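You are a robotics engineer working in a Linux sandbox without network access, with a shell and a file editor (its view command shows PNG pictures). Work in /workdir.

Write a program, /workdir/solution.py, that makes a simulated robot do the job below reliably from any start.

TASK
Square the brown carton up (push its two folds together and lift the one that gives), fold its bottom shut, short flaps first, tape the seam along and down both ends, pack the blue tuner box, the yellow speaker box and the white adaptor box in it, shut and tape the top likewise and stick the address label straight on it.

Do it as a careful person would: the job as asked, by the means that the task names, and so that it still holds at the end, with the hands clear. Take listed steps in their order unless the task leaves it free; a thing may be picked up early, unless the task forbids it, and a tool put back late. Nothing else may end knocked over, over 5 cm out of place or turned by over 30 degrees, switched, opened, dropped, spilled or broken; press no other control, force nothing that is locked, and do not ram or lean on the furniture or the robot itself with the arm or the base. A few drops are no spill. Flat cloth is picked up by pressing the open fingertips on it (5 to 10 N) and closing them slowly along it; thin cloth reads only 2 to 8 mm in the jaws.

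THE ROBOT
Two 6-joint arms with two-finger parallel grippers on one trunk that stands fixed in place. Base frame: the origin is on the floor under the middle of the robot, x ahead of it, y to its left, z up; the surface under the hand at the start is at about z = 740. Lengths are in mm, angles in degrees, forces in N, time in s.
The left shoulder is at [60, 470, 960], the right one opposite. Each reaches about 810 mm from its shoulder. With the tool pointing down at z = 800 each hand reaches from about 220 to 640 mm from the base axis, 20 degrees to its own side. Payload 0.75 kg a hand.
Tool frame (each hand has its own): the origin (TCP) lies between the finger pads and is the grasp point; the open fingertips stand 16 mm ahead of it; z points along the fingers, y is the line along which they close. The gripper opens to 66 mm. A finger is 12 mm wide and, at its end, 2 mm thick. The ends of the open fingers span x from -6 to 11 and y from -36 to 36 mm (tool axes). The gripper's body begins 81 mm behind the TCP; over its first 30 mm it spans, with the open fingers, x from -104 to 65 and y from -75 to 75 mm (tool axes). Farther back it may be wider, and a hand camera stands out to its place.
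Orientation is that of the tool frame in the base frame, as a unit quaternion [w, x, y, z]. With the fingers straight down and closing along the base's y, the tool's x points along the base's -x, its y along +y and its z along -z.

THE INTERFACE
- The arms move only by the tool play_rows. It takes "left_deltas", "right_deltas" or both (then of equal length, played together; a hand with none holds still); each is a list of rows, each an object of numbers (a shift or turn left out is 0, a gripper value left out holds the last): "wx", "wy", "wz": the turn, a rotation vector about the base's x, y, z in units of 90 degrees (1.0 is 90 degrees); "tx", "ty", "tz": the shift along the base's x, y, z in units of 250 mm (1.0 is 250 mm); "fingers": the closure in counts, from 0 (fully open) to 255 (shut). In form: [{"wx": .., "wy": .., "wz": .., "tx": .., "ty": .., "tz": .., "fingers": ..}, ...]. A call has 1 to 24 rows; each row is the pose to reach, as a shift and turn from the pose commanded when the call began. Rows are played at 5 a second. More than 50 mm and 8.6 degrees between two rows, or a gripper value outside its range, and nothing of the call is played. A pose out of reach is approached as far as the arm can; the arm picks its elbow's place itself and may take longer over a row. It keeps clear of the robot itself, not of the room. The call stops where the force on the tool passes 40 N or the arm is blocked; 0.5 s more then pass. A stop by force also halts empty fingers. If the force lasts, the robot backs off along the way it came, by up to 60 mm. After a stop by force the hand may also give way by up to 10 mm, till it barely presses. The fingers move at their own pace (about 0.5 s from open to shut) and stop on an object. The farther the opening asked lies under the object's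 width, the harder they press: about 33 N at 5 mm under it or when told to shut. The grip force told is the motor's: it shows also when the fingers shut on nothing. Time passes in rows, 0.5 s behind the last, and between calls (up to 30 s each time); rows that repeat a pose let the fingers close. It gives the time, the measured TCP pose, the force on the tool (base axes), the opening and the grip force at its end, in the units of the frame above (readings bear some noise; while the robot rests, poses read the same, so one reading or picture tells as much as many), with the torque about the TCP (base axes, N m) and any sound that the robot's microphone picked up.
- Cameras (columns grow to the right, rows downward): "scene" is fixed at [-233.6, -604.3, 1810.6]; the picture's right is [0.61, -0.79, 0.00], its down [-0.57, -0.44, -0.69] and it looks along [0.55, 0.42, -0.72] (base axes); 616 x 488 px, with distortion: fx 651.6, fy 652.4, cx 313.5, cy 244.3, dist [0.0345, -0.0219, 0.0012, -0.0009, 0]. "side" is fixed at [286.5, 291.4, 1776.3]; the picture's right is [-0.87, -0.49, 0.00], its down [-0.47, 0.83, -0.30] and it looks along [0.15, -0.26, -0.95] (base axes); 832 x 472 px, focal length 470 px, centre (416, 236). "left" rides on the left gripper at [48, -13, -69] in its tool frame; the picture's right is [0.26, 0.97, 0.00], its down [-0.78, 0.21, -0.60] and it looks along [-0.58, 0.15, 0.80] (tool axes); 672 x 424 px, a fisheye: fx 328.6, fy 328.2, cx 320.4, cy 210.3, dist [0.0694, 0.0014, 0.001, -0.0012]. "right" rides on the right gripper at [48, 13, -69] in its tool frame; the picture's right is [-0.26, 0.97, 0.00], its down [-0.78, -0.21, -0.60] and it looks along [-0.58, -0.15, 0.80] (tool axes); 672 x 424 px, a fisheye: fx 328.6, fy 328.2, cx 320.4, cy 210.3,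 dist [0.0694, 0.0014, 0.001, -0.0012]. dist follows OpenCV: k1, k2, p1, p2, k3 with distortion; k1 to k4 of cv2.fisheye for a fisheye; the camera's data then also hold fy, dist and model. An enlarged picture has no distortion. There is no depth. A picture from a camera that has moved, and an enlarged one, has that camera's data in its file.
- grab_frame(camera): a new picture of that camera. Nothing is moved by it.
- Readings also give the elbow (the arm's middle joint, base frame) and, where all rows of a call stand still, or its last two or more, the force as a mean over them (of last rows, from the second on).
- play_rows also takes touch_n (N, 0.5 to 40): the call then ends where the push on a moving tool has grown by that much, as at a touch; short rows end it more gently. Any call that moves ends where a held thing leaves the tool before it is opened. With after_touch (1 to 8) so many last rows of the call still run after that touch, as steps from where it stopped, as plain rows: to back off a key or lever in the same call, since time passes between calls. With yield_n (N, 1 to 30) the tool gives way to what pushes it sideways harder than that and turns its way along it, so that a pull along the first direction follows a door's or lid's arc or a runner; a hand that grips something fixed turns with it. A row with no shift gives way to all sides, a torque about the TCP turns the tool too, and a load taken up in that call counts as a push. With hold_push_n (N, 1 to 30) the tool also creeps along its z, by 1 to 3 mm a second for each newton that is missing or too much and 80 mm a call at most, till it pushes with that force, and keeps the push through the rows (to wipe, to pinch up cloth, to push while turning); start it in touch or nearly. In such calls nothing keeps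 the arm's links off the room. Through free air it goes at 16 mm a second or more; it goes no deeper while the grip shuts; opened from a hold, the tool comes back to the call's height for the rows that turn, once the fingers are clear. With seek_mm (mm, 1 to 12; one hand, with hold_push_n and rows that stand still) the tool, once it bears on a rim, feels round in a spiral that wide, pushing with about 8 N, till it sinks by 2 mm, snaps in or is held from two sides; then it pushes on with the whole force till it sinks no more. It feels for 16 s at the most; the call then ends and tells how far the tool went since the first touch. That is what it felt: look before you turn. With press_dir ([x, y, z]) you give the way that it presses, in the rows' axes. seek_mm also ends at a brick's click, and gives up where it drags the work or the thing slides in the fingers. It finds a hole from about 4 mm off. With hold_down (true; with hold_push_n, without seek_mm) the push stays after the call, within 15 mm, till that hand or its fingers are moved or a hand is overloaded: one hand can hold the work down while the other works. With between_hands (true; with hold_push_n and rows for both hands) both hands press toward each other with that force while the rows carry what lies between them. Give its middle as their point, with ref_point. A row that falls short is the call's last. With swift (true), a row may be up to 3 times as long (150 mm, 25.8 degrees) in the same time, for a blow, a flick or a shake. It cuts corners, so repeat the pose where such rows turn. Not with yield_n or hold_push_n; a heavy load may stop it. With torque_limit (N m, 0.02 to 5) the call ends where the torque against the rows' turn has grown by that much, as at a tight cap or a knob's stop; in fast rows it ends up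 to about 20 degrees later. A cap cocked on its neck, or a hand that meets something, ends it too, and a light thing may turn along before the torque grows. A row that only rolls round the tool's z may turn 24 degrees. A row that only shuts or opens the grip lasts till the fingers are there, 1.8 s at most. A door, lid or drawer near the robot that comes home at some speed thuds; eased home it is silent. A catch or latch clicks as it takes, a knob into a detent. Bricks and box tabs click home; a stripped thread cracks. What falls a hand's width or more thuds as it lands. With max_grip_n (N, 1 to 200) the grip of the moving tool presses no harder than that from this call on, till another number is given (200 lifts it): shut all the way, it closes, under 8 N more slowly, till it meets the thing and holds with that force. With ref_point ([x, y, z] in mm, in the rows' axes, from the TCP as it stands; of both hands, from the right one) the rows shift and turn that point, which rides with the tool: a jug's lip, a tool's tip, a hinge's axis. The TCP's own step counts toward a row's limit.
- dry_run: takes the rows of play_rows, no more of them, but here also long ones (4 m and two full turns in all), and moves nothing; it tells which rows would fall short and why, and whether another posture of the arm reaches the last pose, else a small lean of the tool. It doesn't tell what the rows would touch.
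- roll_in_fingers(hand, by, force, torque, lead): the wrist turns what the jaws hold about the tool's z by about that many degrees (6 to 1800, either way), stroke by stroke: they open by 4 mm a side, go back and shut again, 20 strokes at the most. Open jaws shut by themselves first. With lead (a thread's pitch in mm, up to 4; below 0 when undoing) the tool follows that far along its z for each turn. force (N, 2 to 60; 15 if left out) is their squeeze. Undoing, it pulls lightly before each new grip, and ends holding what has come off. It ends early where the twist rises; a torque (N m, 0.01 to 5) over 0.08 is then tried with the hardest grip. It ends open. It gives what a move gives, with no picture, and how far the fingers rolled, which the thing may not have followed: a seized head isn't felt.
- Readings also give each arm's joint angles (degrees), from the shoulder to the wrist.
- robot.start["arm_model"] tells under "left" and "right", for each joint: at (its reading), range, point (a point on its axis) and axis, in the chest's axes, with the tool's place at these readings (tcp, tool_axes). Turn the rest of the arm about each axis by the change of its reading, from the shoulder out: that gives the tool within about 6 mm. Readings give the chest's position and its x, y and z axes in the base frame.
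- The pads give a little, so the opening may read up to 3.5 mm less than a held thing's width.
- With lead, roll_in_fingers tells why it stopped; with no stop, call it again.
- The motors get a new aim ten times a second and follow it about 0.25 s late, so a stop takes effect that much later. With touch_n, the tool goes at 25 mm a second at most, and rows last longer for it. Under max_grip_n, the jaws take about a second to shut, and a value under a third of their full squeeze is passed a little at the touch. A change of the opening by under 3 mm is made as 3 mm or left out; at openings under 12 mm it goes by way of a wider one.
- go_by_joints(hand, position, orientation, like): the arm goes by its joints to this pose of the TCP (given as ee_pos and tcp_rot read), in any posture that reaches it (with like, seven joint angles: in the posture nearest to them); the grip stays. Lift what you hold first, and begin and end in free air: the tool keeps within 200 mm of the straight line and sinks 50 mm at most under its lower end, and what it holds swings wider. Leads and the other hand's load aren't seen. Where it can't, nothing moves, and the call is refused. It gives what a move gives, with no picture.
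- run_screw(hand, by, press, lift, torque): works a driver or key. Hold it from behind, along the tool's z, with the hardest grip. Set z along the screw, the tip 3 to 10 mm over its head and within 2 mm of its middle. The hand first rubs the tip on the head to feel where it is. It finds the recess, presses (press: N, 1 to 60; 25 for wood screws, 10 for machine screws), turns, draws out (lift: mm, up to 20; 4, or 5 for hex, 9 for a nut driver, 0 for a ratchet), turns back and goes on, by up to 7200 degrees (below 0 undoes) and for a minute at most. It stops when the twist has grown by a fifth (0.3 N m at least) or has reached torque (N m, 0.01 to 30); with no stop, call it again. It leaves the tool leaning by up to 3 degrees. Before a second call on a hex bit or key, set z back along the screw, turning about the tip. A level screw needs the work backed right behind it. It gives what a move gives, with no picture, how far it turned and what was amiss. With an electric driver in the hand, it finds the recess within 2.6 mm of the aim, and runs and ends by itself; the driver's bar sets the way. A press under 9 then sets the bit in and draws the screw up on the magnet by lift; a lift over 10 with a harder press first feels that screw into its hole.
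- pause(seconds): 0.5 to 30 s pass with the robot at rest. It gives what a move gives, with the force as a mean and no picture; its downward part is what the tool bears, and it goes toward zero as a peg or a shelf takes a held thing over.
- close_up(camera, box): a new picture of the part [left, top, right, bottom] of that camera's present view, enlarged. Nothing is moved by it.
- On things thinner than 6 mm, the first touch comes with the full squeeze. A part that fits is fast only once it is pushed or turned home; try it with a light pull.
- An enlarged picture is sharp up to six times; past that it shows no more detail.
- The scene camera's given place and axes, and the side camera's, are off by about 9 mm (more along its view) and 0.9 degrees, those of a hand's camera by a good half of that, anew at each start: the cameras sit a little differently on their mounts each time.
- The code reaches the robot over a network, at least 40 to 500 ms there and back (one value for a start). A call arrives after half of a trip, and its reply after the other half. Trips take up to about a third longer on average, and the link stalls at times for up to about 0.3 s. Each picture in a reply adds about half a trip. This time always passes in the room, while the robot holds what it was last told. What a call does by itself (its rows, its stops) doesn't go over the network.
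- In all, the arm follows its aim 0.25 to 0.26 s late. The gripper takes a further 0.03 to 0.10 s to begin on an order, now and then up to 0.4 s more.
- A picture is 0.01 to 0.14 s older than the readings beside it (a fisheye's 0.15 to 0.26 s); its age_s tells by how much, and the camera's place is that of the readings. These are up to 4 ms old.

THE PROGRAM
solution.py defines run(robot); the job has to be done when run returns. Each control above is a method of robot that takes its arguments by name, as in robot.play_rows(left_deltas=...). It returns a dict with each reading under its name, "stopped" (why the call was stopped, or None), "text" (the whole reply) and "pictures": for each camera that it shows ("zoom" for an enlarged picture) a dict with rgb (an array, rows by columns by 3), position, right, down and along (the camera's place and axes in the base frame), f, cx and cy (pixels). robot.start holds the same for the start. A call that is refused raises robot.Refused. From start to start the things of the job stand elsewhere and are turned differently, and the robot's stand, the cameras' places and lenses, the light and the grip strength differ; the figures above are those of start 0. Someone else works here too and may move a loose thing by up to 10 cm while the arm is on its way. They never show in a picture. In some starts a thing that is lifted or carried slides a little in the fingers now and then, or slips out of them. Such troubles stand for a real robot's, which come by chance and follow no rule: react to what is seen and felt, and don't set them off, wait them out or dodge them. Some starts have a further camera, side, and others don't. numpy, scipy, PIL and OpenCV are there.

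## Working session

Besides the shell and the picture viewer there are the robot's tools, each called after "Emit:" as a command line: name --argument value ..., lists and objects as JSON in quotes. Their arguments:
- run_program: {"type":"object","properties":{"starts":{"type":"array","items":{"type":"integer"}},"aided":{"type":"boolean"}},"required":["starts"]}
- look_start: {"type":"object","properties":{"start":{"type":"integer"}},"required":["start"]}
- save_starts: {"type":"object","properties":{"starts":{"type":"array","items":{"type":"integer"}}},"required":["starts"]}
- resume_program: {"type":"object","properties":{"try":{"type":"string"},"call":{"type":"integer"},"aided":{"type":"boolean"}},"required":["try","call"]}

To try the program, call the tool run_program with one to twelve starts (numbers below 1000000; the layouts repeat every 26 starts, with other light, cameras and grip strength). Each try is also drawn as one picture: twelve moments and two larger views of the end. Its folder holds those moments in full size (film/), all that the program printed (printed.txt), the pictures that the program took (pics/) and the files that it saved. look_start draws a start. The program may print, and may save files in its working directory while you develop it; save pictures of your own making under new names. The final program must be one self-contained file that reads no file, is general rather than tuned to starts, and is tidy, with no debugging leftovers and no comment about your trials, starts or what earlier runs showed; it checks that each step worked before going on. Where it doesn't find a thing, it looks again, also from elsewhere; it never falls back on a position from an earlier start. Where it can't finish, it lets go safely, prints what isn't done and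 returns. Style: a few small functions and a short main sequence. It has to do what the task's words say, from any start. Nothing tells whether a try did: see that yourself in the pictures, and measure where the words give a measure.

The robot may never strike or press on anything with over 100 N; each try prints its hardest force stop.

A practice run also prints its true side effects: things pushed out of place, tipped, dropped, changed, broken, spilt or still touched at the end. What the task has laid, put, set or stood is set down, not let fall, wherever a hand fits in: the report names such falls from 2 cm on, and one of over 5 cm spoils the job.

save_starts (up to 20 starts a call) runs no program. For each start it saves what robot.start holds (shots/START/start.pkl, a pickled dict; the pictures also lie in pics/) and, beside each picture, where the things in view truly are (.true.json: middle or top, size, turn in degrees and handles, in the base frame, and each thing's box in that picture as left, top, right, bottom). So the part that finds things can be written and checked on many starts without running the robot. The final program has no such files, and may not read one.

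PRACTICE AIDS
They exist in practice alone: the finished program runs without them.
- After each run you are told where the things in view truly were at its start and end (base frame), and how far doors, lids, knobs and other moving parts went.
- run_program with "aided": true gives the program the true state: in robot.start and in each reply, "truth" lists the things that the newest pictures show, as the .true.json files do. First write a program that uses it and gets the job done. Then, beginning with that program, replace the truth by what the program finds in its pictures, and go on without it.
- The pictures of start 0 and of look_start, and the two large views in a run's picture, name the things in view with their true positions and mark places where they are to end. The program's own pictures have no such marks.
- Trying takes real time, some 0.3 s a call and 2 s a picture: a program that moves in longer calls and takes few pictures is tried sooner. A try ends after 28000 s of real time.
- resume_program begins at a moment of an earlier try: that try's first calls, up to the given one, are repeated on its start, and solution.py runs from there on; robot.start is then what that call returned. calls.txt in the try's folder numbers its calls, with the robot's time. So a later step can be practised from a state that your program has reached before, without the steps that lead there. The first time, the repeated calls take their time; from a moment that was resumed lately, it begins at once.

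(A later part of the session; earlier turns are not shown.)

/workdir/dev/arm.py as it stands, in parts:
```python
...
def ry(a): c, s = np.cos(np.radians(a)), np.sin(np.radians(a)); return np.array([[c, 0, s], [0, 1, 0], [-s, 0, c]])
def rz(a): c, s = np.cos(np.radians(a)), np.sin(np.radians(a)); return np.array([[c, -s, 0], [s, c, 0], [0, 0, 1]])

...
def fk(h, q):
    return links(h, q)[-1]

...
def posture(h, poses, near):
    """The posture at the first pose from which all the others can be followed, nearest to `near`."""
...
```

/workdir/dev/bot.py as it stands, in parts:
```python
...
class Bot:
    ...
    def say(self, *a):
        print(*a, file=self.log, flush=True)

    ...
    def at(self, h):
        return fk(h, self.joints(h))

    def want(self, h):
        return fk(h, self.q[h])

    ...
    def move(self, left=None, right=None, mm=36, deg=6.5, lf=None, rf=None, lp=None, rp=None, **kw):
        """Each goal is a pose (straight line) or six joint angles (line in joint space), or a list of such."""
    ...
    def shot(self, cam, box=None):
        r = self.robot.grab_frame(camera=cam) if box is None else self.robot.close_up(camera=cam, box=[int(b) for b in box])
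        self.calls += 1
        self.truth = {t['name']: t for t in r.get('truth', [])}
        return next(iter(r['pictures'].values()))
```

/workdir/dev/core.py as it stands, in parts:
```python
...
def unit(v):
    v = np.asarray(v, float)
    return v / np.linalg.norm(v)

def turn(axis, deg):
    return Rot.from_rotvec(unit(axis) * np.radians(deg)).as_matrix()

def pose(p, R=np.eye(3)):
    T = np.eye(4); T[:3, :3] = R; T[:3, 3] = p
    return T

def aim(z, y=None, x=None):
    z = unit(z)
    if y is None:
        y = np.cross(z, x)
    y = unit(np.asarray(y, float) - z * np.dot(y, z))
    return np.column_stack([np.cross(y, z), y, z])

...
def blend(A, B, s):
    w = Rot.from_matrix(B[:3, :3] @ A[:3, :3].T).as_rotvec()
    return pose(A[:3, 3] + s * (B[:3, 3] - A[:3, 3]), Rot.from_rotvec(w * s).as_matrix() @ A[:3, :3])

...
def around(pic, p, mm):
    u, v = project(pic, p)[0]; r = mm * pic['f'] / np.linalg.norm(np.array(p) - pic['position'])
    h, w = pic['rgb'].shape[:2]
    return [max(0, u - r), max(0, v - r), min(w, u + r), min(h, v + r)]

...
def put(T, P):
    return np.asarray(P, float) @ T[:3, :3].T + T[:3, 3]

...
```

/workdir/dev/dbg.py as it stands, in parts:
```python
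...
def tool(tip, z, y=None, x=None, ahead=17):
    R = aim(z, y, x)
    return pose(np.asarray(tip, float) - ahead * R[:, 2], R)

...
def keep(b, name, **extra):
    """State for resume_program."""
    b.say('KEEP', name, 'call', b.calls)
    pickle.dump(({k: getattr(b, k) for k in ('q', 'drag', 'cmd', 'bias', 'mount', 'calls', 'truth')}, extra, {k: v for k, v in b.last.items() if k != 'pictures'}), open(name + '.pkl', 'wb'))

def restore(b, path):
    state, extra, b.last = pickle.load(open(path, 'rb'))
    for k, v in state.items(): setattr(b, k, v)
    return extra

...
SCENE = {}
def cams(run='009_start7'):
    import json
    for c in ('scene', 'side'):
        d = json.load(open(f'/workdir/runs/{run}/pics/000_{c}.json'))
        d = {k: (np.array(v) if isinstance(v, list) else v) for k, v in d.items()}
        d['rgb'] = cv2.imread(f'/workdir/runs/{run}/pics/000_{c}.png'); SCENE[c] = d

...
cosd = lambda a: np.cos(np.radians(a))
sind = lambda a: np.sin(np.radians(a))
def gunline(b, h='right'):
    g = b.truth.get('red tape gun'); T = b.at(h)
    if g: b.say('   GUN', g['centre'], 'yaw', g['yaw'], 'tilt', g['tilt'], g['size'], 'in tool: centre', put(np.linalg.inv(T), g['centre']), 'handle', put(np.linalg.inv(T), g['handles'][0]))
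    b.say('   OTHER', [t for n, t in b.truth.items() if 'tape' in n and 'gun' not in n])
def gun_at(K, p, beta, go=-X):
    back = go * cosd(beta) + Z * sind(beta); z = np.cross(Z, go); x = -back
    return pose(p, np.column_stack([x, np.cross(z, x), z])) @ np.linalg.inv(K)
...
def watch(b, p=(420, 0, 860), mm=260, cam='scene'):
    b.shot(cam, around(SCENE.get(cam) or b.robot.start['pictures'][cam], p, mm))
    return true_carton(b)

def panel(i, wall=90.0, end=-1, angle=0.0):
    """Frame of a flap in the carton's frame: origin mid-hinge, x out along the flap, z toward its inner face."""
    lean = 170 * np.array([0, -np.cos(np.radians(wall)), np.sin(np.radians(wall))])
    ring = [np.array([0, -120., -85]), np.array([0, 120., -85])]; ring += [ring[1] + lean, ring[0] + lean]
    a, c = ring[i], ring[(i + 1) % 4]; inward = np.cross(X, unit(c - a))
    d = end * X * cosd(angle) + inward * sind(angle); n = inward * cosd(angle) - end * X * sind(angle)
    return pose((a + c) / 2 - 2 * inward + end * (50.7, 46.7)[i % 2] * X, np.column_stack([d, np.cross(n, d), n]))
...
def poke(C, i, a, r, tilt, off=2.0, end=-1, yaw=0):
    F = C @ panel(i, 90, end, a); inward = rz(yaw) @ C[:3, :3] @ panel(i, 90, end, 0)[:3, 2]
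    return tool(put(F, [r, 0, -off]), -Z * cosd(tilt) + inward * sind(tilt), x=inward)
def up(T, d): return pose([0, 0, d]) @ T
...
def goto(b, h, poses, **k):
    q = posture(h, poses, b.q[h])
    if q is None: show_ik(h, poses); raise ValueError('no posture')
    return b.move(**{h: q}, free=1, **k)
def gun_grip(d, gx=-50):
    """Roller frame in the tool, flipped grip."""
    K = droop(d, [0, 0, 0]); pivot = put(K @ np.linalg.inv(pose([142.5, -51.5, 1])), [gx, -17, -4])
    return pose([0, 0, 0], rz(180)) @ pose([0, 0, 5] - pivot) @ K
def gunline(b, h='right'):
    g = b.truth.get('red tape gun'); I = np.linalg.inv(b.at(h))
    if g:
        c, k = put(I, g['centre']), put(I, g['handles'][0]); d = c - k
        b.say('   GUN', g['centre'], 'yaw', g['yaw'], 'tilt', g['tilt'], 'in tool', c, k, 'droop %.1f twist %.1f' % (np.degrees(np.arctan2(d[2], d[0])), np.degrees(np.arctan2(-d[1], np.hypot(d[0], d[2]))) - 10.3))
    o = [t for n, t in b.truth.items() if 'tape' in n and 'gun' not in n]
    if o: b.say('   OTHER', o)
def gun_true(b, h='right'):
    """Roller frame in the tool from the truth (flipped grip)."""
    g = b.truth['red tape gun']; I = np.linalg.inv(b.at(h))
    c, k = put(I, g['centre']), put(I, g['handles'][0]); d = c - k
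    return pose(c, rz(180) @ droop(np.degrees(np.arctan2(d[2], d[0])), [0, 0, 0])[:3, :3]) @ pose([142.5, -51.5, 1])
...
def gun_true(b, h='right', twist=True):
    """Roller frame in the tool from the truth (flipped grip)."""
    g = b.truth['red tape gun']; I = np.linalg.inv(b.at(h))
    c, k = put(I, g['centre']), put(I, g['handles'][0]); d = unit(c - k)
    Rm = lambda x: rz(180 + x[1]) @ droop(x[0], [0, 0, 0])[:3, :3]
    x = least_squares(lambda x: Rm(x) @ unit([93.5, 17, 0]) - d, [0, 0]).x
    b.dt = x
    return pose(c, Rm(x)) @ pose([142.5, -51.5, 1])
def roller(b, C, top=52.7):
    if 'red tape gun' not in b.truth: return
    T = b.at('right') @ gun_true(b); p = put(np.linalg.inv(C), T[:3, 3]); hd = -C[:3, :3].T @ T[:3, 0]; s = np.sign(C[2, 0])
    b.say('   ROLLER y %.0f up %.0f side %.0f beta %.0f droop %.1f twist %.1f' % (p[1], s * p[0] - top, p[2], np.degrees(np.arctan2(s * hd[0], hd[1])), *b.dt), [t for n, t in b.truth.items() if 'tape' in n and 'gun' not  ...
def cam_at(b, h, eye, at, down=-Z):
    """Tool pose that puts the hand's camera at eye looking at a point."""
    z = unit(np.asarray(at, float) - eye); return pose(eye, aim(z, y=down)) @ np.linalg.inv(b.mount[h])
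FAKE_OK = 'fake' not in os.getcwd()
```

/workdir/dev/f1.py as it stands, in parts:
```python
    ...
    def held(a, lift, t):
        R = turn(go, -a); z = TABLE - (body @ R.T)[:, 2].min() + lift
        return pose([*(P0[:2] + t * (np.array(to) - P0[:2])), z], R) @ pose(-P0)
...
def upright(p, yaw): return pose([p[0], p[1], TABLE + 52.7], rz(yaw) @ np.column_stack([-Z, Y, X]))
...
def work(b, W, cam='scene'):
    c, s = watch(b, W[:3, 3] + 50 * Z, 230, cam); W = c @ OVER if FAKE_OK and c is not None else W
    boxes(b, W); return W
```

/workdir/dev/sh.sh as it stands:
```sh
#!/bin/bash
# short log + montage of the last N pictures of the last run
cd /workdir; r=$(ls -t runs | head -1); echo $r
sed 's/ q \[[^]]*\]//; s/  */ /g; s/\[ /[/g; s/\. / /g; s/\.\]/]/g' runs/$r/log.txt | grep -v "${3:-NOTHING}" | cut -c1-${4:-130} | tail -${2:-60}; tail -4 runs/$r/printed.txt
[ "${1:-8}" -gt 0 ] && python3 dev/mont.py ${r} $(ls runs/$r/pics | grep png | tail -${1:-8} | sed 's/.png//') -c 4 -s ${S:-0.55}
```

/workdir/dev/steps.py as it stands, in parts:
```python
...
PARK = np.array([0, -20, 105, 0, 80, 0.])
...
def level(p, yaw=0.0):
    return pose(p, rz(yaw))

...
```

```bash
cd /workdir/dev; S=0.6 ./sh.sh 0 200 | grep 'TRUE\|BOX\|KEEP\|heard\|#28[2-9] \|#29[0-2]'; ls ../runs/044_start7/pics | grep png | tr '\n' ' '; python3 mont.py last $(ls ../runs/044_start7/pics | grep png | sed 's/.png//' | awk 'NR>=6' | tr '\n' ' ') -c 4 -s .6
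```

```text
 TRUE mid [385 -36 913] x [70 5 -71] y [-7 100 0] wall 88.1 b:90 95 90 99 t:- -1 1 -1 res 0.5
 TRUE mid [406 -34 848] x [100 8 -0] y [-8 100 -2] wall 88.2 b:90 94 90 98 t:- -1 1 -1 res 0.6
 TRUE mid [403 -33 829] x [100 8 0] y [-8 100 0] wall 88.2 b:90 93 90 98 t:- -1 1 -1 res 0.6
KEEP lying call 267
 TRUE mid [381 -31 851] x [72 5 69] y [-6 100 -0] wall 88.2 b:90 92 90 97 t:- -1 1 -1 res 0.5
 TRUE mid [409 -28 813] x [1 -2 100] y [-6 100 2] wall 88.2 b:90 92 90 96 t:1 -1 1 -1 res 0.7
 TRUE mid [405 -30 792] x [0 -0 100] y [-8 100 0] wall 88.2 b:90 92 90 96 t:1 -1 1 -1 res 0.6
KEEP upright call 280
 #282 t=584 l [431 478 1079] err [0.8 0.7 -1.7] [0.1 0.2 -0.2] F [1 -1 -6] gap 65.7 t6 0.03 
 #282 t=584 r [367 -417 1068] err [-0.7 1.6 0.6] [0.1 0.3 0.5] F [2 0 -4] gap 40.0 t6 -0.03 
 #283 t=585 l [365 471 1094] err [0.5 1.2 -1.8] [0.2 0.1 0 ] F [0 -2 -6] gap 65.7 t6 -0.02 
 #283 t=585 r [365 -469 1096] err [0.9 1.5 0.1] [-0 0.5 0.3] F [1 -0 -5] gap 40.0 t6 -0.00 
 #284 t=589 l [547 297 910] err [-1.8 -0.3 5 ] [-0.1 -0.1 0.3] F [-12 3 0] gap 65.7 t6 0.02 
 #285 t=591 l [548 297 827] err [-0.7 0.1 1.8] [-0.2 -0.4 -0.1] F [4 -0 3] gap 65.7 t6 -0.01 
 #286 t=592 l [546 297 818] err [-2.6 -0.5 -2 ] [-0.1 0.4 -0.2] F [-5 3 3] gap 65.7 t6 0.00 
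 #287 t=594 l [549 298 784] err [0.8 0.7 -0.9] [0.3 0.5 0.1] F [-7 1 4] gap 65.7 t6 -0.02 
 #288 t=597 l [549 297 782] err [1 -0.1 -2.6] [0.3 0.4 0.1] F [0 1 5] gap 48.8 t6 0.00 
 #289 t=599 l [550 296 809] err [1.4 -1 -5.6] [0.1 0.4 -0.2] F [-1 -0 -8] gap 48.8 t6 0.03 
 #290 t=604 l [426 0 984] err [2.4 1.4 -2.4] [-0.3 0.1 -0.4] F [-11 19 -6] gap 48.8 t6 0.01 
 #291 t=607 l [422 17 893] err [0.2 -2.5 3.7] [-0.1 -0.2 0.1] F [1 -4 3] gap 48.8 t6 -0.03 
 #292 t=610 l [421 25 793] err [-0.2 0.1 0.7] [0.1 0.1 -0.1] F [3 -4 2] gap 48.8 t6 -0.01 
 TRUE mid [405 -30 792] x [0 -0 100] y [-8 100 0] wall 88.2 b:90 92 90 96 t:1 -1 1 -1 res 0.6
 BOX blue up 31 y 57 z 1 yaw 5.0 tilt 12
 TRUE mid [405 -31 792] x [0 0 100] y [-8 100 -0] wall 88.2 b:- 91 - - t:1 -1 - -1 res 0.6
 BOX blue up 21 y 58 z 1 yaw 6.0 tilt 1
 TRUE mid [405 -31 792] x [-0 0 100] y [-8 100 -0] wall 88.2 b:90 91 90 95 t:1 -2 1 -1 res 0.6
 BOX blue up 22 y 58 z 1 yaw 5.0 tilt 1
 BOX yello up 66 y 62 z -1 yaw 5.0 tilt 13
 TRUE mid [404 -30 792] x [0 -0 100] y [-7 100 0] wall 88.2 b:- 90 - - t:1 -2 1 - res 0.4
 BOX blue up 21 y 57 z 1 yaw 5.0 tilt 0
 BOX yello up 59 y 64 z -1 yaw 4.0 tilt 0
 TRUE mid [405 -30 792] x [-0 0 100] y [-8 100 -0] wall 88.2 b:90 90 90 95 t:1 -2 1 -1 res 0.6
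 BOX blue up 21 y 57 z 1 yaw 5.0 tilt 0
 BOX yello up 59 y 64 z -1 yaw 4.0 tilt 0
 BOX white up 25 y -8 z 0 yaw 4.0 tilt 0
 TRUE mid [404 -30 792] x [0 -0 100] y [-8 100 0] wall 88.2 b:- 90 - - t:1 -2 1 -1 res 0.5
 BOX blue up 20 y 58 z 1 yaw 5.0 tilt 0
 BOX yello up 58 y 69 z -1 yaw 2.0 tilt 0
 BOX white up 21 y -8 z 0 yaw 4.0 tilt 0
KEEP packed call 325
313_zoom.png 321_zoom.png 323_zoom.png 327_zoom.png 335_zoom.png 337_zoom.png 341_zoom.png 355_zoom.png 360_zoom.png 370_zoom.png 375_zoom.png 385_zoom.png 389_zoom.png /workdir/runs/044_start7 8 (1996, 584)
```

View /tmp/m.png

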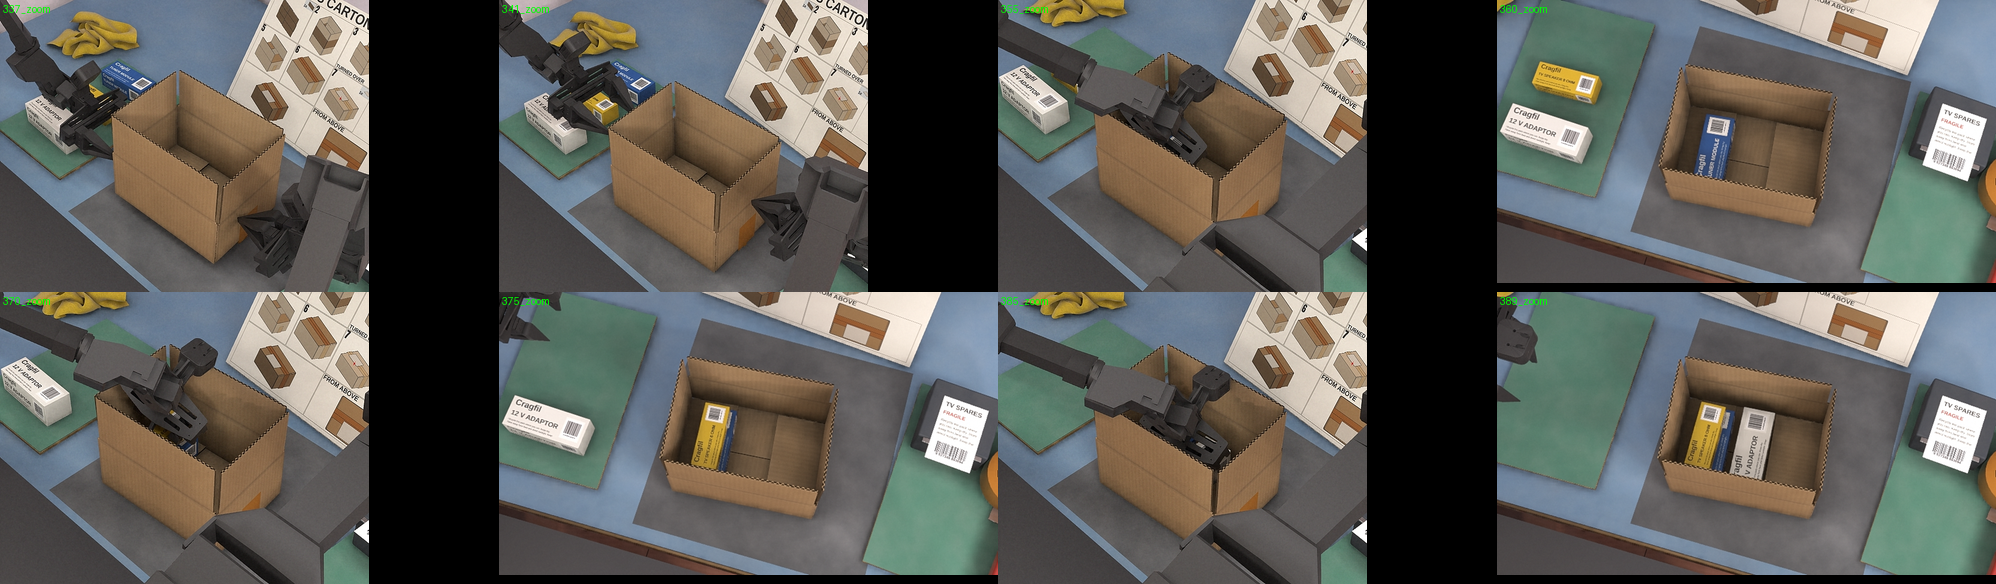

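```bash
cd /workdir/dev
cat > e30.py <<'E'
def run(robot):
    b = Bot(robot); W = restore(b, '/workdir/runs/044_start7/packed.pkl')['W']; cams(); G = upright([395, -20], 57)
    def both(ls, rs, **k): return dict(left=[poke(W, 1, *p, **k) for p in ls], right=[poke(W, 3, *p, **k) for p in rs])
    a = [(0, 130, 35)]; b.move(**{h: posture(h, v, b.q[h]) for h, v in both(a, a, off=30).items()}, lf=255, rf=255, free=1)
    a = [(0, 65, 35)]; b.move(**both(a, a, off=25), free=1)
    a = [(0, 65, 35), (20, 65, 35), (45, 65, 35), (70, 62, 30), (98, 60, 25)]
    b.move(**both(a, a + [(125, 60, 18), (145, 62, 10)]), mm=10); work(b, W)
    a = [(100, 60, 25), (70, 62, 30), (45, 65, 35), (25, 120, 35)]; b.move(**both(a[1:], a), mm=12); W = work(b, W)
    def nip(i, d): return tool(put(W @ panel(i), [-d, 0, 0]) + 6 * W[:3, 2], -Z * cosd(12) + W[:3, 2] * sind(12), x=-W[:3, 2])
    b.move(left=up(b.want('left'), 30), right=up(b.want('right'), 30), rf=0, free=1)
    b.move(left=PARK, right=nip(3, -100), free=1)
    b.move(right=nip(3, -40), free=1); b.move(right=nip(3, 30), mm=10)
    for f in (150, 216): b.move(right=[nip(3, 30)] * 2, rf=f)
    b.move(right=[nip(3, 30)] * 3, rf=0); b.move(right=nip(3, -100), mm=15); W = work(b, W)
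    grip = lambda C: tool(put(C @ panel(0), [86.5 - 28, 0, 0]), -Z * cosd(25) + C[:3, 1] * sind(25), x=C[:3, 1])
    b.move(right=up(b.want('right'), 30), rf=100, free=1)
    goto(b, 'right', [up(grip(W), 60), grip(W), grip(G)])
    b.move(right=grip(W), mm=15); b.move(right=[grip(W)] * 3, rf=255)
    b.move(right=[up(grip(W), 4)] + [up(grip(blend(W, G, t)), 4) for t in (.33, .66, 1)], mm=12, deg=4); b.move(right=grip(G), mm=5)
    b.move(right=[grip(G)] * 3, rf=100); b.move(right=up(grip(G), 70), mm=15)
    W = work(b, G); keep(b, 'turned', W=W)
    go, side = W[:3, 1], W[:3, 2]; top = put(W, [-52.7, 0, 0])
    press = lambda a, r: tool(put(W @ panel(1, 90, -1, a), [r, 0, -2]) + 30 * side, -Z * cosd(10) - side * sind(10), x=-side)
    front = lambda a, r, off=2: pose(-40 * go) @ poke(W, 0, a, r, 40, off, yaw=40)
    rear = lambda a, r, off=2: pose(30 * go) @ poke(W, 2, a, r, 40, off, yaw=50)
    b.move(left=posture('left', [up(press(30, 65), 70), press(30, 65), press(98, 58)], b.q['left']), right=posture('right', [front(0, 130, 30), front(0, 70), front(90, 60)], b.q['right']), lf=255, rf=255, free=1)
    b.move(left=press(30, 65), right=front(0, 70, 25), mm=20, free=1)
    b.move(left=[press(55, 62), press(80, 60), press(99, 58)], mm=8); b.move(left=[press(99, 58)] * 3, lp=-10 * Z); work(b, W)
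    b.move(right=[front(0, 70), front(20, 70), front(45, 68)], mm=8); work(b, W)
    b.move(right=[front(70, 64), front(90, 60)], mm=8); b.move(right=[front(90, 60)] * 3, rp=-10 * Z); work(b, W)
    b.move(left=[press(88, 58), up(press(88, 58), 90)], lp=0 * Z, mm=15)
    goto(b, 'left', [rear(0, 130, 30), rear(0, 70), rear(90, 60)]); b.move(left=rear(0, 70, 25), free=1)
    b.move(left=[rear(0, 70), rear(20, 70), rear(45, 68), rear(70, 64), rear(90, 60), rear(100, 60)], mm=8); work(b, W)
    b.move(left=[rear(70, 62), rear(45, 65), rear(25, 120)], mm=12); W2 = work(b, W)
    hold = lambda z, y=70: tool(top + go * y + Z * z, -Z * cosd(43) - go * sind(43), x=go)
    goto(b, 'left', [hold(100), hold(0)], lf=0)
    b.move(left=hold(0), mm=8); b.move(left=[hold(0)] * 3, lp=-12 * Z); work(b, W)
    b.move(right=[front(70, 62), front(45, 110)], rp=0 * Z, mm=12); b.move(right=PARK, rf=60, free=1); W = work(b, W)
    b.shot('side', around(SCENE['side'], put(fk('right', PARK), [0, 0, 300]), 250)); b.say(b.truth.get('red tape gun'))
    keep(b, 'held', W=W)
E
./mk.sh core.py arm.py see.py bot.py steps.py dbg.py f1.py e30.py; python3 fake.py 2>&1 | grep '#\|Err\|ik' | sed 's/  */ /g; s/\. / /g; s/low.*|/|/' | cut -c1-150
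```

```text
 #326 n=29 l q [ 34 10 100 34 52 112.] | 291
 #327 n=2 l q [ 35 15 105 40 43 103.] | 281
 #328 n=20 l q [ 46 34 85 23 43 126.] | 84
 #330 n=19 l q [ 42 21 88 31 49 121.] | 133
 #332 n=1 l q [ 42 19 84 29 54 124.] | 133
 #333 n=19 l q [ 0 -20 105 0 80 -0.] | 482
 #334 n=2 r q [45 23 91 -9 57 45.] | 496
 #335 n=8 r q [ 45 30 95 -11 47 48.] | 505
 #336 n=2 r q [ 45 30 95 -11 47 48.] | 505
 #337 n=2 r q [ 45 30 95 -11 47 48.] | 505
 #338 n=3 r q [ 45 30 95 -11 47 48.] | 505
 #339 n=9 r q [45 19 84 -9 67 44.] | 482
 #341 n=1 r q [45 18 80 -8 72 43.] | 476
 #342 n=16 r q [ 53 17 87 19 58 131.] | 413
 #343 n=5 r q [ 53 20 94 22 49 126.] | 431
 #344 n=3 r q [ 53 20 94 22 49 126.] | 431
 #345 n=16 r q [42 30 77 24 81 69.] | 466
 #346 n=1 r q [42 30 77 24 80 69.] | 467
 #347 n=3 r q [42 30 77 24 80 69.] | 467
 #348 n=5 r q [42 27 68 24 91 74.] | 447
 #350 n=15 l q [ 52 26 68 10 82 108.] | 149
 #351 n=4 l q [ 52 29 78 10 71 106.] | 147
 #352 n=11 l q [ 51 38 74 10 65 104.] | 120
 #353 n=3 l q [ 51 38 74 10 65 104.] | 120
 #355 n=11 r q [35 25 94 47 50 90.] | 67
 #357 n=7 r q [36 32 92 51 46 85.] | 64
 #358 n=3 r q [36 32 92 51 46 85.] | 64
 #360 n=8 l q [ 51 33 64 10 80 107.] | 78
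 #361 n=10 l q [ 36 14 96 35 43 123.] | 149
 #362 n=2 l q [ 37 18 101 43 34 113.] | 146
 #363 n=20 l q [ 48 29 101 52 20 110.] | 71
 #365 n=12 l q [ 47 17 95 30 35 134.] | 89
 #367 n=24 l q [ 68 14 102 -43 34 65.] | 91
 #368 n=13 l q [ 68 25 108 -68 25 93.] | 75
 #369 n=3 l q [ 68 25 108 -68 25 93.] | 75
 #371 n=7 r q [36 28 83 43 55 98.] | 84
 #372 n=18 r q [ 0 -20 105 0 80 0.] | 421
```

Emit:
resume_program --try "044_start7" --call 325 --aided true

```text
start 7: the program ran to its end; ended at 803 s after 50 calls; force stops 0; side effects: spares carton back top is still touched; spares carton front top is still touched; picture: runs/045_start7/film.png
truly, at the start (base frame, mm): brown carton middle [391.0, 70.0, 742.0], turned -90.0 degrees; blue tuner box middle [547.0, 318.0, 768.0], turned -86.0 degrees; brown carton inside top [346.0, 70.0, 829.0], turned -90.0 degrees; yellow speaker box middle [452.0, 317.0, 766.0], turned -89.0 degrees; white adaptor box middle [352.0, 316.0, 772.0], turned -92.0 degrees; address label middle [513.0, -354.0, 823.0], turned -95.0 degrees; brown carton back wall middle [391.0, -100.0, 752.0], turned to 178.0 degrees (shut 90.0, open 0.0); brown carton back bottom flap middle [298.0, -100.0, 752.0], turned to 0.1 degrees (shut 90.0, open 0.0); brown carton right wall middle [392.0, -135.0, 745.0], turned to 2.0 degrees (shut 90.0, open 0.0); brown carton right bottom flap middle [302.0, -136.0, 745.0], turned to -0.1 degrees (shut 90.0, open 0.0); brown carton back top flap middle [485.0, -99.0, 752.0], turned to 0.1 degrees (shut 90.0, open 0.0); order board middle [442.0, 317.0, 744.0], turned -89.0 degrees; brown carton right top flap middle [482.0, -135.0, 745.0], turned to -0.1 degrees (shut 90.0, open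 0.0); brown carton front bottom flap middle [297.0, 69.0, 742.0], turned to -0.0 degrees (shut 90.0, open 0.0); brown carton left wall middle [390.0, 105.0, 749.0], turned to 2.0 degrees (shut 90.0, open 0.0); brown carton left bottom flap middle [300.0, 105.0, 749.0], turned to 0.1 degrees (shut 90.0, open 0.0)
truly, at the end (base frame, mm): brown carton middle [448.0, 53.0, 792.0], turned -32.0 degrees; blue tuner box middle [358.0, 8.0, 767.0], turned 59.0 degrees; yellow speaker box middle [347.0, 12.0, 805.0], turned 56.0 degrees; white adaptor box middle [412.0, -27.0, 768.0], turned 60.0 degrees; address label middle [513.0, -354.0, 823.0], turned -95.0 degrees; brown carton left top flap middle [338.0, 21.0, 839.0], turned to 90.0 degrees (shut 90.0, open 0.0); brown carton left wall middle [301.0, 42.0, 792.0], turned to 88.2 degrees (shut 90.0, open 0.0); brown carton front top flap middle [425.0, 16.0, 843.0], turned to 90.3 degrees (shut 90.0, open 0.0); brown carton back top flap middle [384.0, -60.0, 843.0], turned to 90.3 degrees (shut 90.0, open 0.0); brown carton left bottom flap middle [338.0, 21.0, 745.0], turned to 89.8 degrees (shut 90.0, open 0.0); brown carton back wall middle [361.0, -97.0, 792.0], turned to 91.8 degrees (shut 90.0, open 0.0); brown carton front bottom flap middle [425.0, 16.0, 742.0], turned to 90.1 degrees (shut 90.0, open 0.0); brown carton back bottom flap middle [384.0, -60.0, 742.0], turned to 90.0 degrees (shut 90.0, open 0.0); brown carton right top flap middle [471.0, -65.0, 838.0], turned to 91.1 degrees (shut 90.0, open 0.0); brown carton right bottom flap middle [471.0, -65.0, 750.0], turned to 95.3 degrees (shut 90.0, open 0.0); brown carton right wall middle [508.0, -87.0, 792.0], turned to 88.2 degrees (shut 90.0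, open 0.0)
truly, parts that move: brown carton back wall turns from 90 (shut) to 0 (open) degrees: 178 at the start, 91.8 to 178 on the way, 91.8 at the end; brown carton back bottom flap turns from 90 (shut) to 0 (open) degrees: 0.1 at the start, 0.1 to 90.5 on the way, 90 at the end; brown carton right wall turns from 90 (shut) to 0 (open) degrees: 2 at the start, 2 to 88.2 on the way, 88.2 at the end; brown carton right bottom flap turns from 90 (shut) to 0 (open) degrees: -0.1 at the start, -0.1 to 99.6 on the way, 95.3 at the end; brown carton back top flap turns from 90 (shut) to 0 (open) degrees: 0.1 at the start, -0.2 to 90.3 on the way, 90.3 at the end; brown carton right top flap turns from 90 (shut) to 0 (open) degrees: -0.1 at the start, -1.3 to 164.3 on the way, 91.1 at the end; brown carton front bottom flap turns from 90 (shut) to 0 (open) degrees: -0 at the start, -0 to 90.4 on the way, 90.1 at the end; brown carton left wall turns from 90 (shut) to 0 (open) degrees: 2 at the start, 2 to 88.2 on the way, 88.2 at the end
```

```bash
cd /workdir/dev; S=0.6 ./sh.sh 0 200 | grep 'TRUE\|KEEP\|heard\|None\|gun'; python3 mont.py last $(ls ../runs/045_start7/pics | grep png | sed 's/.png//' | awk 'NR>=4 && NR<=11' | tr '\n' ' ') -c 4 -s .6
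```

```text
 TRUE mid [405 -30 792] x [0 -0 100] y [-8 100 0] wall 88.2 b:90 90 90 95 t:1 92 1 143 res 0.6
 TRUE mid [404 -30 792] x [0 -0 100] y [-7 100 0] wall 88.2 b:90 90 90 95 t:1 50 1 78 res 0.5
 TRUE mid [405 -31 792] x [-0 0 100] y [-8 100 -0] wall 88.2 b:90 90 90 95 t:1 50 1 91 res 0.6
 TRUE mid [400 -24 792] x [0 -0 100] y [-83 56 0] wall 88.2 b:90 90 90 95 t:1 50 0 91 res 0.5
KEEP turned call 350
 TRUE mid [400 -24 792] x [0 -0 100] y [-83 56 0] wall 88.2 b:90 90 90 95 t:1 97 0 91 res 0.6
 TRUE mid [405 -22 792] x [0 -0 100] y [-85 53 0] wall 88.2 b:90 90 90 95 t:1 98 41 91 res 0.6
 TRUE mid [405 -22 792] x [0 -0 100] y [-85 53 0] wall 88.2 b:90 90 90 95 t:1 98 90 91 res 0.6
 TRUE mid [405 -22 792] x [0 -0 100] y [-85 53 0] wall 88.2 b:90 90 90 95 t:90 90 90 91 res 0.6
 TRUE mid [405 -22 792] x [0 0 100] y [-85 53 0] wall 88.2 b:90 90 90 95 t:48 90 90 91 res 0.6
 TRUE mid [404 -22 792] x [-0 0 100] y [-85 53 -0] wall 88.2 b:90 90 90 95 t:90 90 90 91 res 0.6
 TRUE mid [404 -22 792] x [-0 0 100] y [-85 53 -0] wall 88.2 b:90 90 90 95 t:90 90 90 91 res 0.6
None
KEEP held call 375
/workdir/runs/045_start7 8 (1476, 584)
```

View /tmp/m.png

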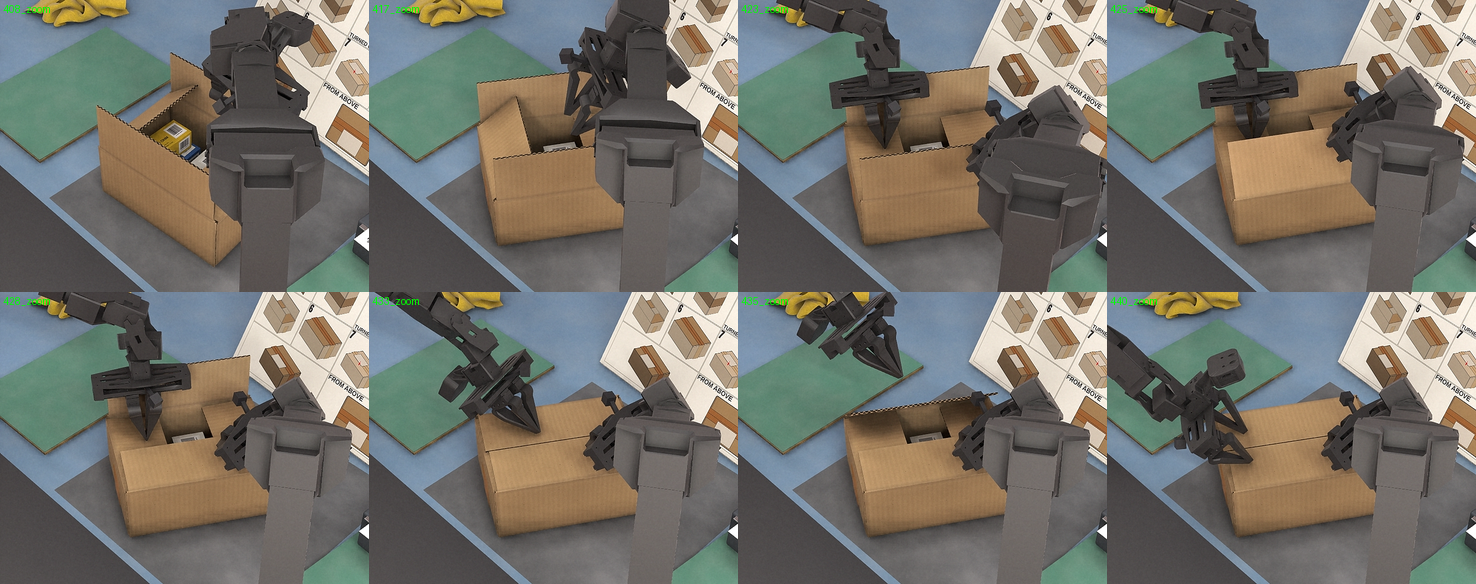

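```bash
cd /workdir/dev
cat > f2.py <<'E'
def take_gun(b, N):
    H = lambda z: pose(put(N, [-50, -17, z]), N[:3, :3] @ rz(-9) @ aim(-Z, -Y))
    goto(b, 'right', [H(200), H(0)], rf=60)
    b.move(right=H(80), free=1); b.move(right=H(-4), mm=20, free=1); b.move(right=H(-4), free=1)
    b.move(right=[H(-4)] * 4, rf=255); b.load['right'] = 0.37
    b.move(right=H(30), mm=8); b.move(right=H(100), mm=12); b.move(right=H(300), mm=16)
    A = lambda e: np.array([10, -30, 120, 0, -e, 0.])
    b.move(right=A(-75), deg=5, free=1)
    b.move(right=A(55), deg=4); b.move(right=A(20), deg=4)
    b.shot('scene', around(SCENE['scene'], put(b.at('right'), [40, 0, 0]), 200)); gunline(b)
    return gun_true(b) if FAKE_OK and 'red tape gun' in b.truth else gun_grip(-8)

def tape(b, W, K):
    go, side = W[:3, 1], W[:3, 2]; top = put(W, [-52.7, 0, 0])
    def G(y, z, be, tw=0):
        T = gun_at(K, top + go * y + Z * z, be, go); return pose(T[:3, 3], turn(side, tw) @ T[:3, :3])
    def look():
        c, s = watch(b, top, 230); roller(b, W, -52.7) if 0 else None
        if 'red tape gun' in b.truth:
            p = put(np.linalg.inv(W), (b.at('right') @ gun_true(b))[:3, 3]); b.say('   ROLLER y %.0f up %.0f side %.0f droop %.1f twist %.1f' % (p[1], -p[0] - 52.7, p[2], *b.dt))
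    goto(b, 'right', [G(-175, 80, 90), G(-155, -55, 94), G(0, 12, 90), G(134, 2, 40), G(132, -46, 40, -14)], deg=4); look()
    if FAKE_OK and 'red tape gun' in b.truth: K = gun_true(b)
    b.tip['right'] = K[:3, 3]
    b.move(right=[G(-165, -30, 94), G(-150, -55, 94)], mm=10, deg=4, free=1)
    b.move(right=[G(-138, -55, 94, 3)], rp=4 * go, mm=6); b.move(right=[G(-138, -55, 94, 15)], rp=5.5 * go, deg=4); look()
    b.move(right=G(-138, -2, 94, 20), rp=6 * go + 2 * Z, mm=6); look()
    b.move(right=G(-138, -2, 92, 2), rp=1.5 * go + 2 * Z, deg=4)
    b.move(right=[G(-135, 12, 90), G(-126, 22, 90)], rp=2 * go + 2 * Z, mm=4); look()
    b.move(right=[G(-119, 18, 90), G(-114, 12.5, 90)], rp=2 * go - 3 * Z, mm=4); b.move(right=[G(-95, 12.5, 90)], rp=2 * go - 9 * Z, mm=5)
    b.move(right=G(-10, 12.5, 90), mm=10); look()
    hold = lambda z, y=70: tool(top + go * y + Z * z, -Z * cosd(43) - go * sind(43), x=go)
    lean = unit(side + 0.45 * go)
    pin = lambda z: tool(top + side * 64 + go * 20 + Z * z, -Z * cosd(55) - lean * sind(55), x=lean)
    b.move(left=[hold(15), hold(40, 110)], mm=12, lp=0 * Z); b.move(left=pin(40), lf=255, free=1); b.move(left=pin(0), mm=8, lp=-14 * Z)
    b.move(right=[G(90, 12.5, 90), G(115, 12.5, 86)], mm=8); look()
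    b.move(right=[G(126, 14, 82), G(138, 10, 76)], rp=2 * go, mm=4)
    b.move(right=[G(138, 6, 55), G(134, 2, 40)], rp=0 * Z, mm=6, deg=4)
    b.move(right=[G(132, 2, 40, -9)], rp=-5.5 * go, deg=2); look(); b.move(right=G(132, -46, 40, -14), rp=-6.5 * go, mm=6); look()
    b.move(right=[G(132, -46, 48, -12), G(134, -46, 58, -10)], mm=6, deg=2); look()
    b.move(right=G(138, -46, 52), rp=0 * Z, deg=3)
    b.move(right=G(160, -46, 50), mm=8); b.move(left=pin(30), mm=10, lp=0 * Z); b.move(left=PARK, lf=0, free=1)
    T = b.want('right'); w = put(T, [0, 0, -199.8]); U = lambda a: pose(w, turn(np.cross(side, Z), a)) @ pose(-w) @ T
    b.move(right=up(T, 85), mm=12); w = w + 85 * Z; T = up(T, 85)
    b.move(right=[U(30), U(60)], deg=4); b.tip['right'] = 17 * Z
    A = lambda e: np.array([10, -30, 120, 0, -e, 0.])
    b.move(right=A(20), mm=25); b.move(right=A(-75), deg=5)

def lay_gun(b, N):
    R = N[:3, :3]; tip = put(N, [153, -17, -29])
    H = lambda a, z=0: pose(tip + R @ ry(a) @ [-203, 0, 25] + Z * z, R @ rz(-6) @ aim(-Z, -Y))
    goto(b, 'right', [H(48, 120), H(48), H(0)], mm=25)
    b.move(right=H(48, 30), mm=15, free=1)
    b.move(right=[H(48), H(40), H(30), H(20), H(10), H(0)], mm=8)
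    b.move(right=[H(0)] * 3, rf=60); b.load['right'] = 0; b.move(right=H(0, 200), mm=20)
E
cat > e31.py <<'E'
def run(robot):
    b = Bot(robot); W = restore(b, '/workdir/runs/045_start7/held.pkl')['W']; cams(); b.push['left'] = -12 * Z
    K = take_gun(b, level([441, -476, 777], -10)); keep(b, 'gun', W=W, K=K)
    tape(b, W, K); W = work(b, W)
    lay_gun(b, level([421, -473, 777], -5)); keep(b, 'laid', W=W)
    go, side = W[:3, 1], W[:3, 2]; top = put(W, [-52.7, 0, 0])
    goto(b, 'right', [cam_at(b, 'right', top - go * 250 - side * 140 + Z * 90, top - go * 120 - Z * 30, down=Z)]); b.shot('right', [200, 90, 440, 330])
    L = level([513, -354, 823], -5); T = lambda d, p=35: tool(put(L, [-57 + 16 - d, 0, 0]), L[:3, 0] * cosd(p) - Z * sind(p), y=Z)
    if posture('right', [up(T(40), 80), T(0)], b.q['right']) is None: T = lambda d, p=35: tool(put(L, [-57 + 16 - d, 0, 0]), L[:3, 0] * cosd(p) - Z * sind(p), y=-Z)
    b.move(right=up(b.want('right'), 60)); goto(b, 'right', [up(T(50), 60), T(0)], rf=150)
    b.move(right=T(50), free=1); b.shot('right'); b.shot('scene', around(SCENE['scene'], L[:3, 3], 120)); b.say(b.truth.get('address label'))
    keep(b, 'near', W=W)
    b.shot('side', around(SCENE['side'], [740, -100, 850], 170))
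E
./mk.sh core.py arm.py see.py bot.py steps.py dbg.py f1.py f2.py e31.py; python3 fake.py 2>&1 | grep '#\|Err\|ik' | sed 's/  */ /g; s/\. / /g' | cut -c1-150 | awk 'NR>9'
```

```text
 #385 n=33 r q [ 10 -30 120 0 -55 0.] low 361 tip 302 feeder 261 | 413
 #386 n=9 r q [ 10 -30 120 0 -20 0.] low 466 tip 466 feeder 413 | 413
 #388 n=17 r q [ 22 24 90 -52 -47 47.] low 301 tip 301 feeder 231 | 222
 #390 n=15 r q [ 24 37 98 -39 -61 31.] low 161 tip 161 feeder 90 | 195
 #391 n=3 r q [ 25 36 100 -37 -61 32.] low 160 tip 160 feeder 90 | 182
 #392 n=4 r q [ 26 36 101 -34 -60 42.] low 159 tip 159 feeder 88 | 177
 #394 n=9 r q [ 26 29 100 -36 -53 52.] low 165 tip 165 feeder 94 | 179
 #396 n=5 r q [ 26 29 100 -39 -55 34.] low 213 tip 213 feeder 140 | 173
 #397 n=9 r q [ 28 25 101 -39 -52 31.] low 219 tip 219 feeder 149 | 159
 #399 n=5 r q [ 29 25 103 -37 -53 28.] low 233 tip 233 feeder 168 | 146
 #400 n=4 r q [ 32 24 106 -34 -53 26.] low 233 tip 233 feeder 169 | 129
 #401 n=9 r q [ 43 19 113 -19 -52 14.] low 233 tip 233 feeder 176 | 58
 #403 n=6 l q [ 71 16 113 -61 29 88.] low 129 tip 107 white 164 | 86
 #404 n=11 l q [ 33 32 93 -110 -52 70.] low 139 tip 138 white 127 | 79
 #405 n=6 l q [ 33 37 93 -106 -50 64.] low 99 tip 98 white 101 | 92
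 #406 n=18 r q [ 64 18 115 7 -51 -9.] low 233 tip 233 feeder 217 | 79
 #408 n=16 r q [ 72 19 113 15 -51 -26.] low 230 tip 230 oboard 296 | 104
 #409 n=22 r q [ 85 29 106 26 -54 -68.] low 175 tip 175 oboard 257 | 168
 #410 n=5 r q [ 84 28 107 25 -52 -76.] low 173 tip 173 oboard 256 | 170
 #412 n=9 r q [ 84 35 107 23 -58 -78.] low 125 tip 125 oboard 223 | 152
 #414 n=13 r q [ 78 29 111 18 -58 -53.] low 127 tip 127 oboard 225 | 125
 #416 n=2 r q [ 82 32 109 22 -60 -52.] low 156 tip 156 oboard 236 | 131
 #417 n=4 r q [ 85 34 106 26 -59 -57.] low 152 tip 152 oboard 233 | 148
 #418 n=4 l q [ 33 34 93 -109 -51 68.] low 107 tip 106 white 106 | 138
 #419 n=31 l q [ 0 -20 105 0 80 0.] low 142 tip 142 white 133 | 280
 #420 n=8 r q [ 85 23 105 30 -48 -64.] low 162 tip 162 oboard 240 | 284
 #421 n=16 r q [ 85 23 105 6 -104 -63.] low 231 tip 231 oboard 301 | 365
 #422 n=27 r q [ 10 -30 120 0 -20 0.] low 254 tip 254 feeder 361 | 736
 #423 n=20 r q [ 10 -30 120 0 75 0.] low 361 tip 298 feeder 261 | 746
 #425 n=25 r q [ -3 7 86 0 87 -172.] low 362 tip 279 feeder 212 | 813
 #426 n=7 r q [ -3 10 99 0 71 -172.] low 272 tip 189 feeder 134 | 822
 #427 n=28 r q [ -3 18 130 -0 32 -172.] low 99 tip 16 feeder 71 | 833
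 #428 n=3 r q [ -3 18 130 0 32 -172.] low 99 tip 16 feeder 71 | 833
 #429 n=11 r q [ -3 -7 115 0 72 -172.] low 117 tip 34 feeder 77 | 806
 #430 n=11 r q [ 22 38 68 22 71 -100.] low 185 tip 127 feeder 69 | 566
 #432 n=2 r q [ 22 35 62 21 79 -96.] low 215 tip 157 feeder 109 | 552
 #433 n=30 r q [ 37 2 145 -110 36 -129.] low 131 tip 129 feeder 60 | 685
 #434 n=2 r q [ 37 16 146 -126 43 -108.] low 71 tip 69 feeder 49 | 701
```

Emit:
resume_program --try "045_start7" --call 375 --aided true

```text
start 7: the program crashed; ended at 921 s after 49 calls; force stops 0; side effects: spares gun is still touched; picture: runs/046_start7/film.png
truly, at the start (base frame, mm): brown carton middle [391.0, 70.0, 742.0], turned -90.0 degrees; blue tuner box middle [547.0, 318.0, 768.0], turned -86.0 degrees; brown carton inside top [346.0, 70.0, 829.0], turned -90.0 degrees; yellow speaker box middle [452.0, 317.0, 766.0], turned -89.0 degrees; white adaptor box middle [352.0, 316.0, 772.0], turned -92.0 degrees; address label middle [513.0, -354.0, 823.0], turned -95.0 degrees; brown carton back wall middle [391.0, -100.0, 752.0], turned to 178.0 degrees (shut 90.0, open 0.0); brown carton back bottom flap middle [298.0, -100.0, 752.0], turned to 0.1 degrees (shut 90.0, open 0.0); brown carton right wall middle [392.0, -135.0, 745.0], turned to 2.0 degrees (shut 90.0, open 0.0); brown carton right bottom flap middle [302.0, -136.0, 745.0], turned to -0.1 degrees (shut 90.0, open 0.0); brown carton back top flap middle [485.0, -99.0, 752.0], turned to 0.1 degrees (shut 90.0, open 0.0); order board middle [442.0, 317.0, 744.0], turned -89.0 degrees; brown carton right top flap middle [482.0, -135.0, 745.0], turned to -0.1 degrees (shut 90.0, open 0.0); brown carton front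 bottom flap middle [297.0, 69.0, 742.0], turned to -0.0 degrees (shut 90.0, open 0.0); brown carton left wall middle [390.0, 105.0, 749.0], turned to 2.0 degrees (shut 90.0, open 0.0); brown carton left bottom flap middle [300.0, 105.0, 749.0], turned to 0.1 degrees (shut 90.0, open 0.0)
truly, at the end (base frame, mm): brown carton middle [448.0, 53.0, 792.0], turned -32.0 degrees; blue tuner box middle [358.0, 8.0, 767.0], turned 59.0 degrees; brown carton inside top [402.0, -20.0, 748.0], turned -32.0 degrees; yellow speaker box middle [347.0, 13.0, 805.0], turned 56.0 degrees; white adaptor box middle [412.0, -27.0, 767.0], turned 60.0 degrees; address label middle [513.0, -354.0, 823.0], turned -95.0 degrees; red tape gun middle [224.0, 90.0, 1003.0], turned -26.0 degrees; brown carton left top flap middle [338.0, 21.0, 839.0], turned to 90.0 degrees (shut 90.0, open 0.0); brown carton left wall middle [301.0, 43.0, 792.0], turned to 88.2 degrees (shut 90.0, open 0.0); brown carton front top flap middle [425.0, 16.0, 843.0], turned to 90.3 degrees (shut 90.0, open 0.0); brown carton back top flap middle [383.0, -60.0, 843.0], turned to 90.2 degrees (shut 90.0, open 0.0); brown carton left bottom flap middle [338.0, 21.0, 745.0], turned to 89.7 degrees (shut 90.0, open 0.0); brown carton back wall middle [360.0, -97.0, 792.0], turned to 91.8 degrees (shut 90.0, open 0.0); order board middle [442.0, 317.0, 744.0], turned -89.0 degrees; brown carton right top flap middle [470.0, -65.0, 838.0], turned to 91.1 degrees (shut 90.0, open 0.0); brown carton front bottom flap middle [425.0, 16.0, 742.0], turned to 90.0 degrees (shut 90.0, open 0.0)
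truly, parts that move: brown carton back wall turns from 90 (shut) to 0 (open) degrees: 178 at the start, 91.8 to 178 on the way, 91.8 at the end; brown carton back bottom flap turns from 90 (shut) to 0 (open) degrees: 0.1 at the start, 0.1 to 90.3 on the way, 90 at the end; brown carton right wall turns from 90 (shut) to 0 (open) degrees: 2 at the start, 2 to 88.2 on the way, 88.2 at the end; brown carton right bottom flap turns from 90 (shut) to 0 (open) degrees: -0.1 at the start, -0.1 to 95.3 on the way, 95.2 at the end; brown carton back top flap turns from 90 (shut) to 0 (open) degrees: 0.1 at the start, -0.2 to 90.3 on the way, 90.2 at the end; brown carton right top flap turns from 90 (shut) to 0 (open) degrees: -0.1 at the start, -1.3 to 164.3 on the way, 91.1 at the end; brown carton front bottom flap turns from 90 (shut) to 0 (open) degrees: -0 at the start, -0 to 90.3 on the way, 90 at the end; brown carton left wall turns from 90 (shut) to 0 (open) degrees: 2 at the start, 2 to 88.2 on the way, 88.2 at the end
Traceback (most recent call last):
  File "solution.py", line 702, in run
    tape(b, W, K); W = work(b, W)
    ~~~~^^^^^^^^^
  File "solution.py", line 688, in tape
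    b.move(right=[U(30), U(60)], deg=4); b.tip['right'] = 17 * Z
    ~~~~~~^^^^^^^^^^^^^^^^^^^^^^^^^^^^^
  File "solution.py", line 418, in move
    Ts = [fk(h, q) for q in [paths[h][-1]] + leg(h, 8)]
                                             ~~~^^^^^^
  File "solution.py", line 413, in leg
    if q is None or (q < LIMITS[:, 0]).any() or (q > LIMITS[:, 1]).any(): raise ValueError('%s out of reach %s %s' % (h, g[:3, 3], q))
                                                                          ^^^^^^^^^^^^^^^^^^^^^^^^^^^^^^^^^^^^^^^^^^^^^^^^^^^^^^^^^^^^
ValueError: right out of reach [ 120.3   14.1 1205.6] [  84.4   24.1  104.7    3.7 -106.   -62.9]
```

```bash
cd /workdir/dev; S=0.6 ./sh.sh 0 200 NOTHING 200 | grep 'ROLL\|KEEP\|heard\|GUN' | sed 's/err.*F/F/' | cut -c1-140; python3 mont.py last $(ls ../runs/046_start7/pics | grep png | sed 's/.png//' | tail -8 | tr '\n' ' ') -c 4 -s .6
```

```text
 GUN [455.0, -417.0, 1268.0] yaw 14.0 tilt 100 in tool [48.7 -18.6 -7.9] [-43.1 -1.7 8.8] droop -10.3 twist -0.0
KEEP gun call 390
 ROLLER y -172 up 76 side -5 droop -10.3 twist 0.1
 #395 t=856 r [558 -114 977] F [14 1 -12] gap 25.5 t6 -0.98 ['heard: rip']
 ROLLER y -138 up -57 side 6 droop -8.8 twist -14.8
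 #397 t=859 r [557 -114 1026] F [5 -3 -12] gap 27.4 t6 -1.20 ['heard: snap, rip, rip']
 ROLLER y -138 up -9 side 13 droop -6.3 twist -19.7
 ROLLER y -121 up 14 side 14 droop -6.7 twist -0.3
 #402 t=867 r [527 -94 1053] F [4 1 7] gap 21.8 t6 0.21 ['heard: rip']
 #403 t=869 r [509 -84 1054] F [9 4 -0] gap 21.8 t6 0.19 ['heard: rip']
 #404 t=872 r [436 -40 1052] F [8 5 -1] gap 21.8 t6 0.17 ['heard: rip, rip']
 ROLLER y -5 up 10 side 7 droop -7.9 twist 0.1
 #409 t=884 r [316 34 1051] F [-2 -3 -3] gap 21.8 t6 0.19 ['heard: rip, rip, rip']
 ROLLER y 124 up 9 side 1 droop -8.1 twist 0.3
 #413 t=896 r [190 116 993] F [-3 13 -11] gap 25.4 t6 1.00 ['heard: rip']
 ROLLER y 133 up -17 side 2 droop -7.9 twist 14.0
 #415 t=900 r [190 114 946] F [-7 -4 1] gap 27.0 t6 1.33 ['heard: rip, snap, rip']
 ROLLER y 135 up -67 side 0 droop -7.3 twist 19.4
 #417 t=904 r [231 90 984] F [-4 13 -6] gap 27.0 t6 0.65 ['heard: rip, rip, snap']
 ROLLER y 147 up -56 side 5 droop -7.8 twist 19.0
/workdir/runs/046_start7 8 (1476, 584)
```

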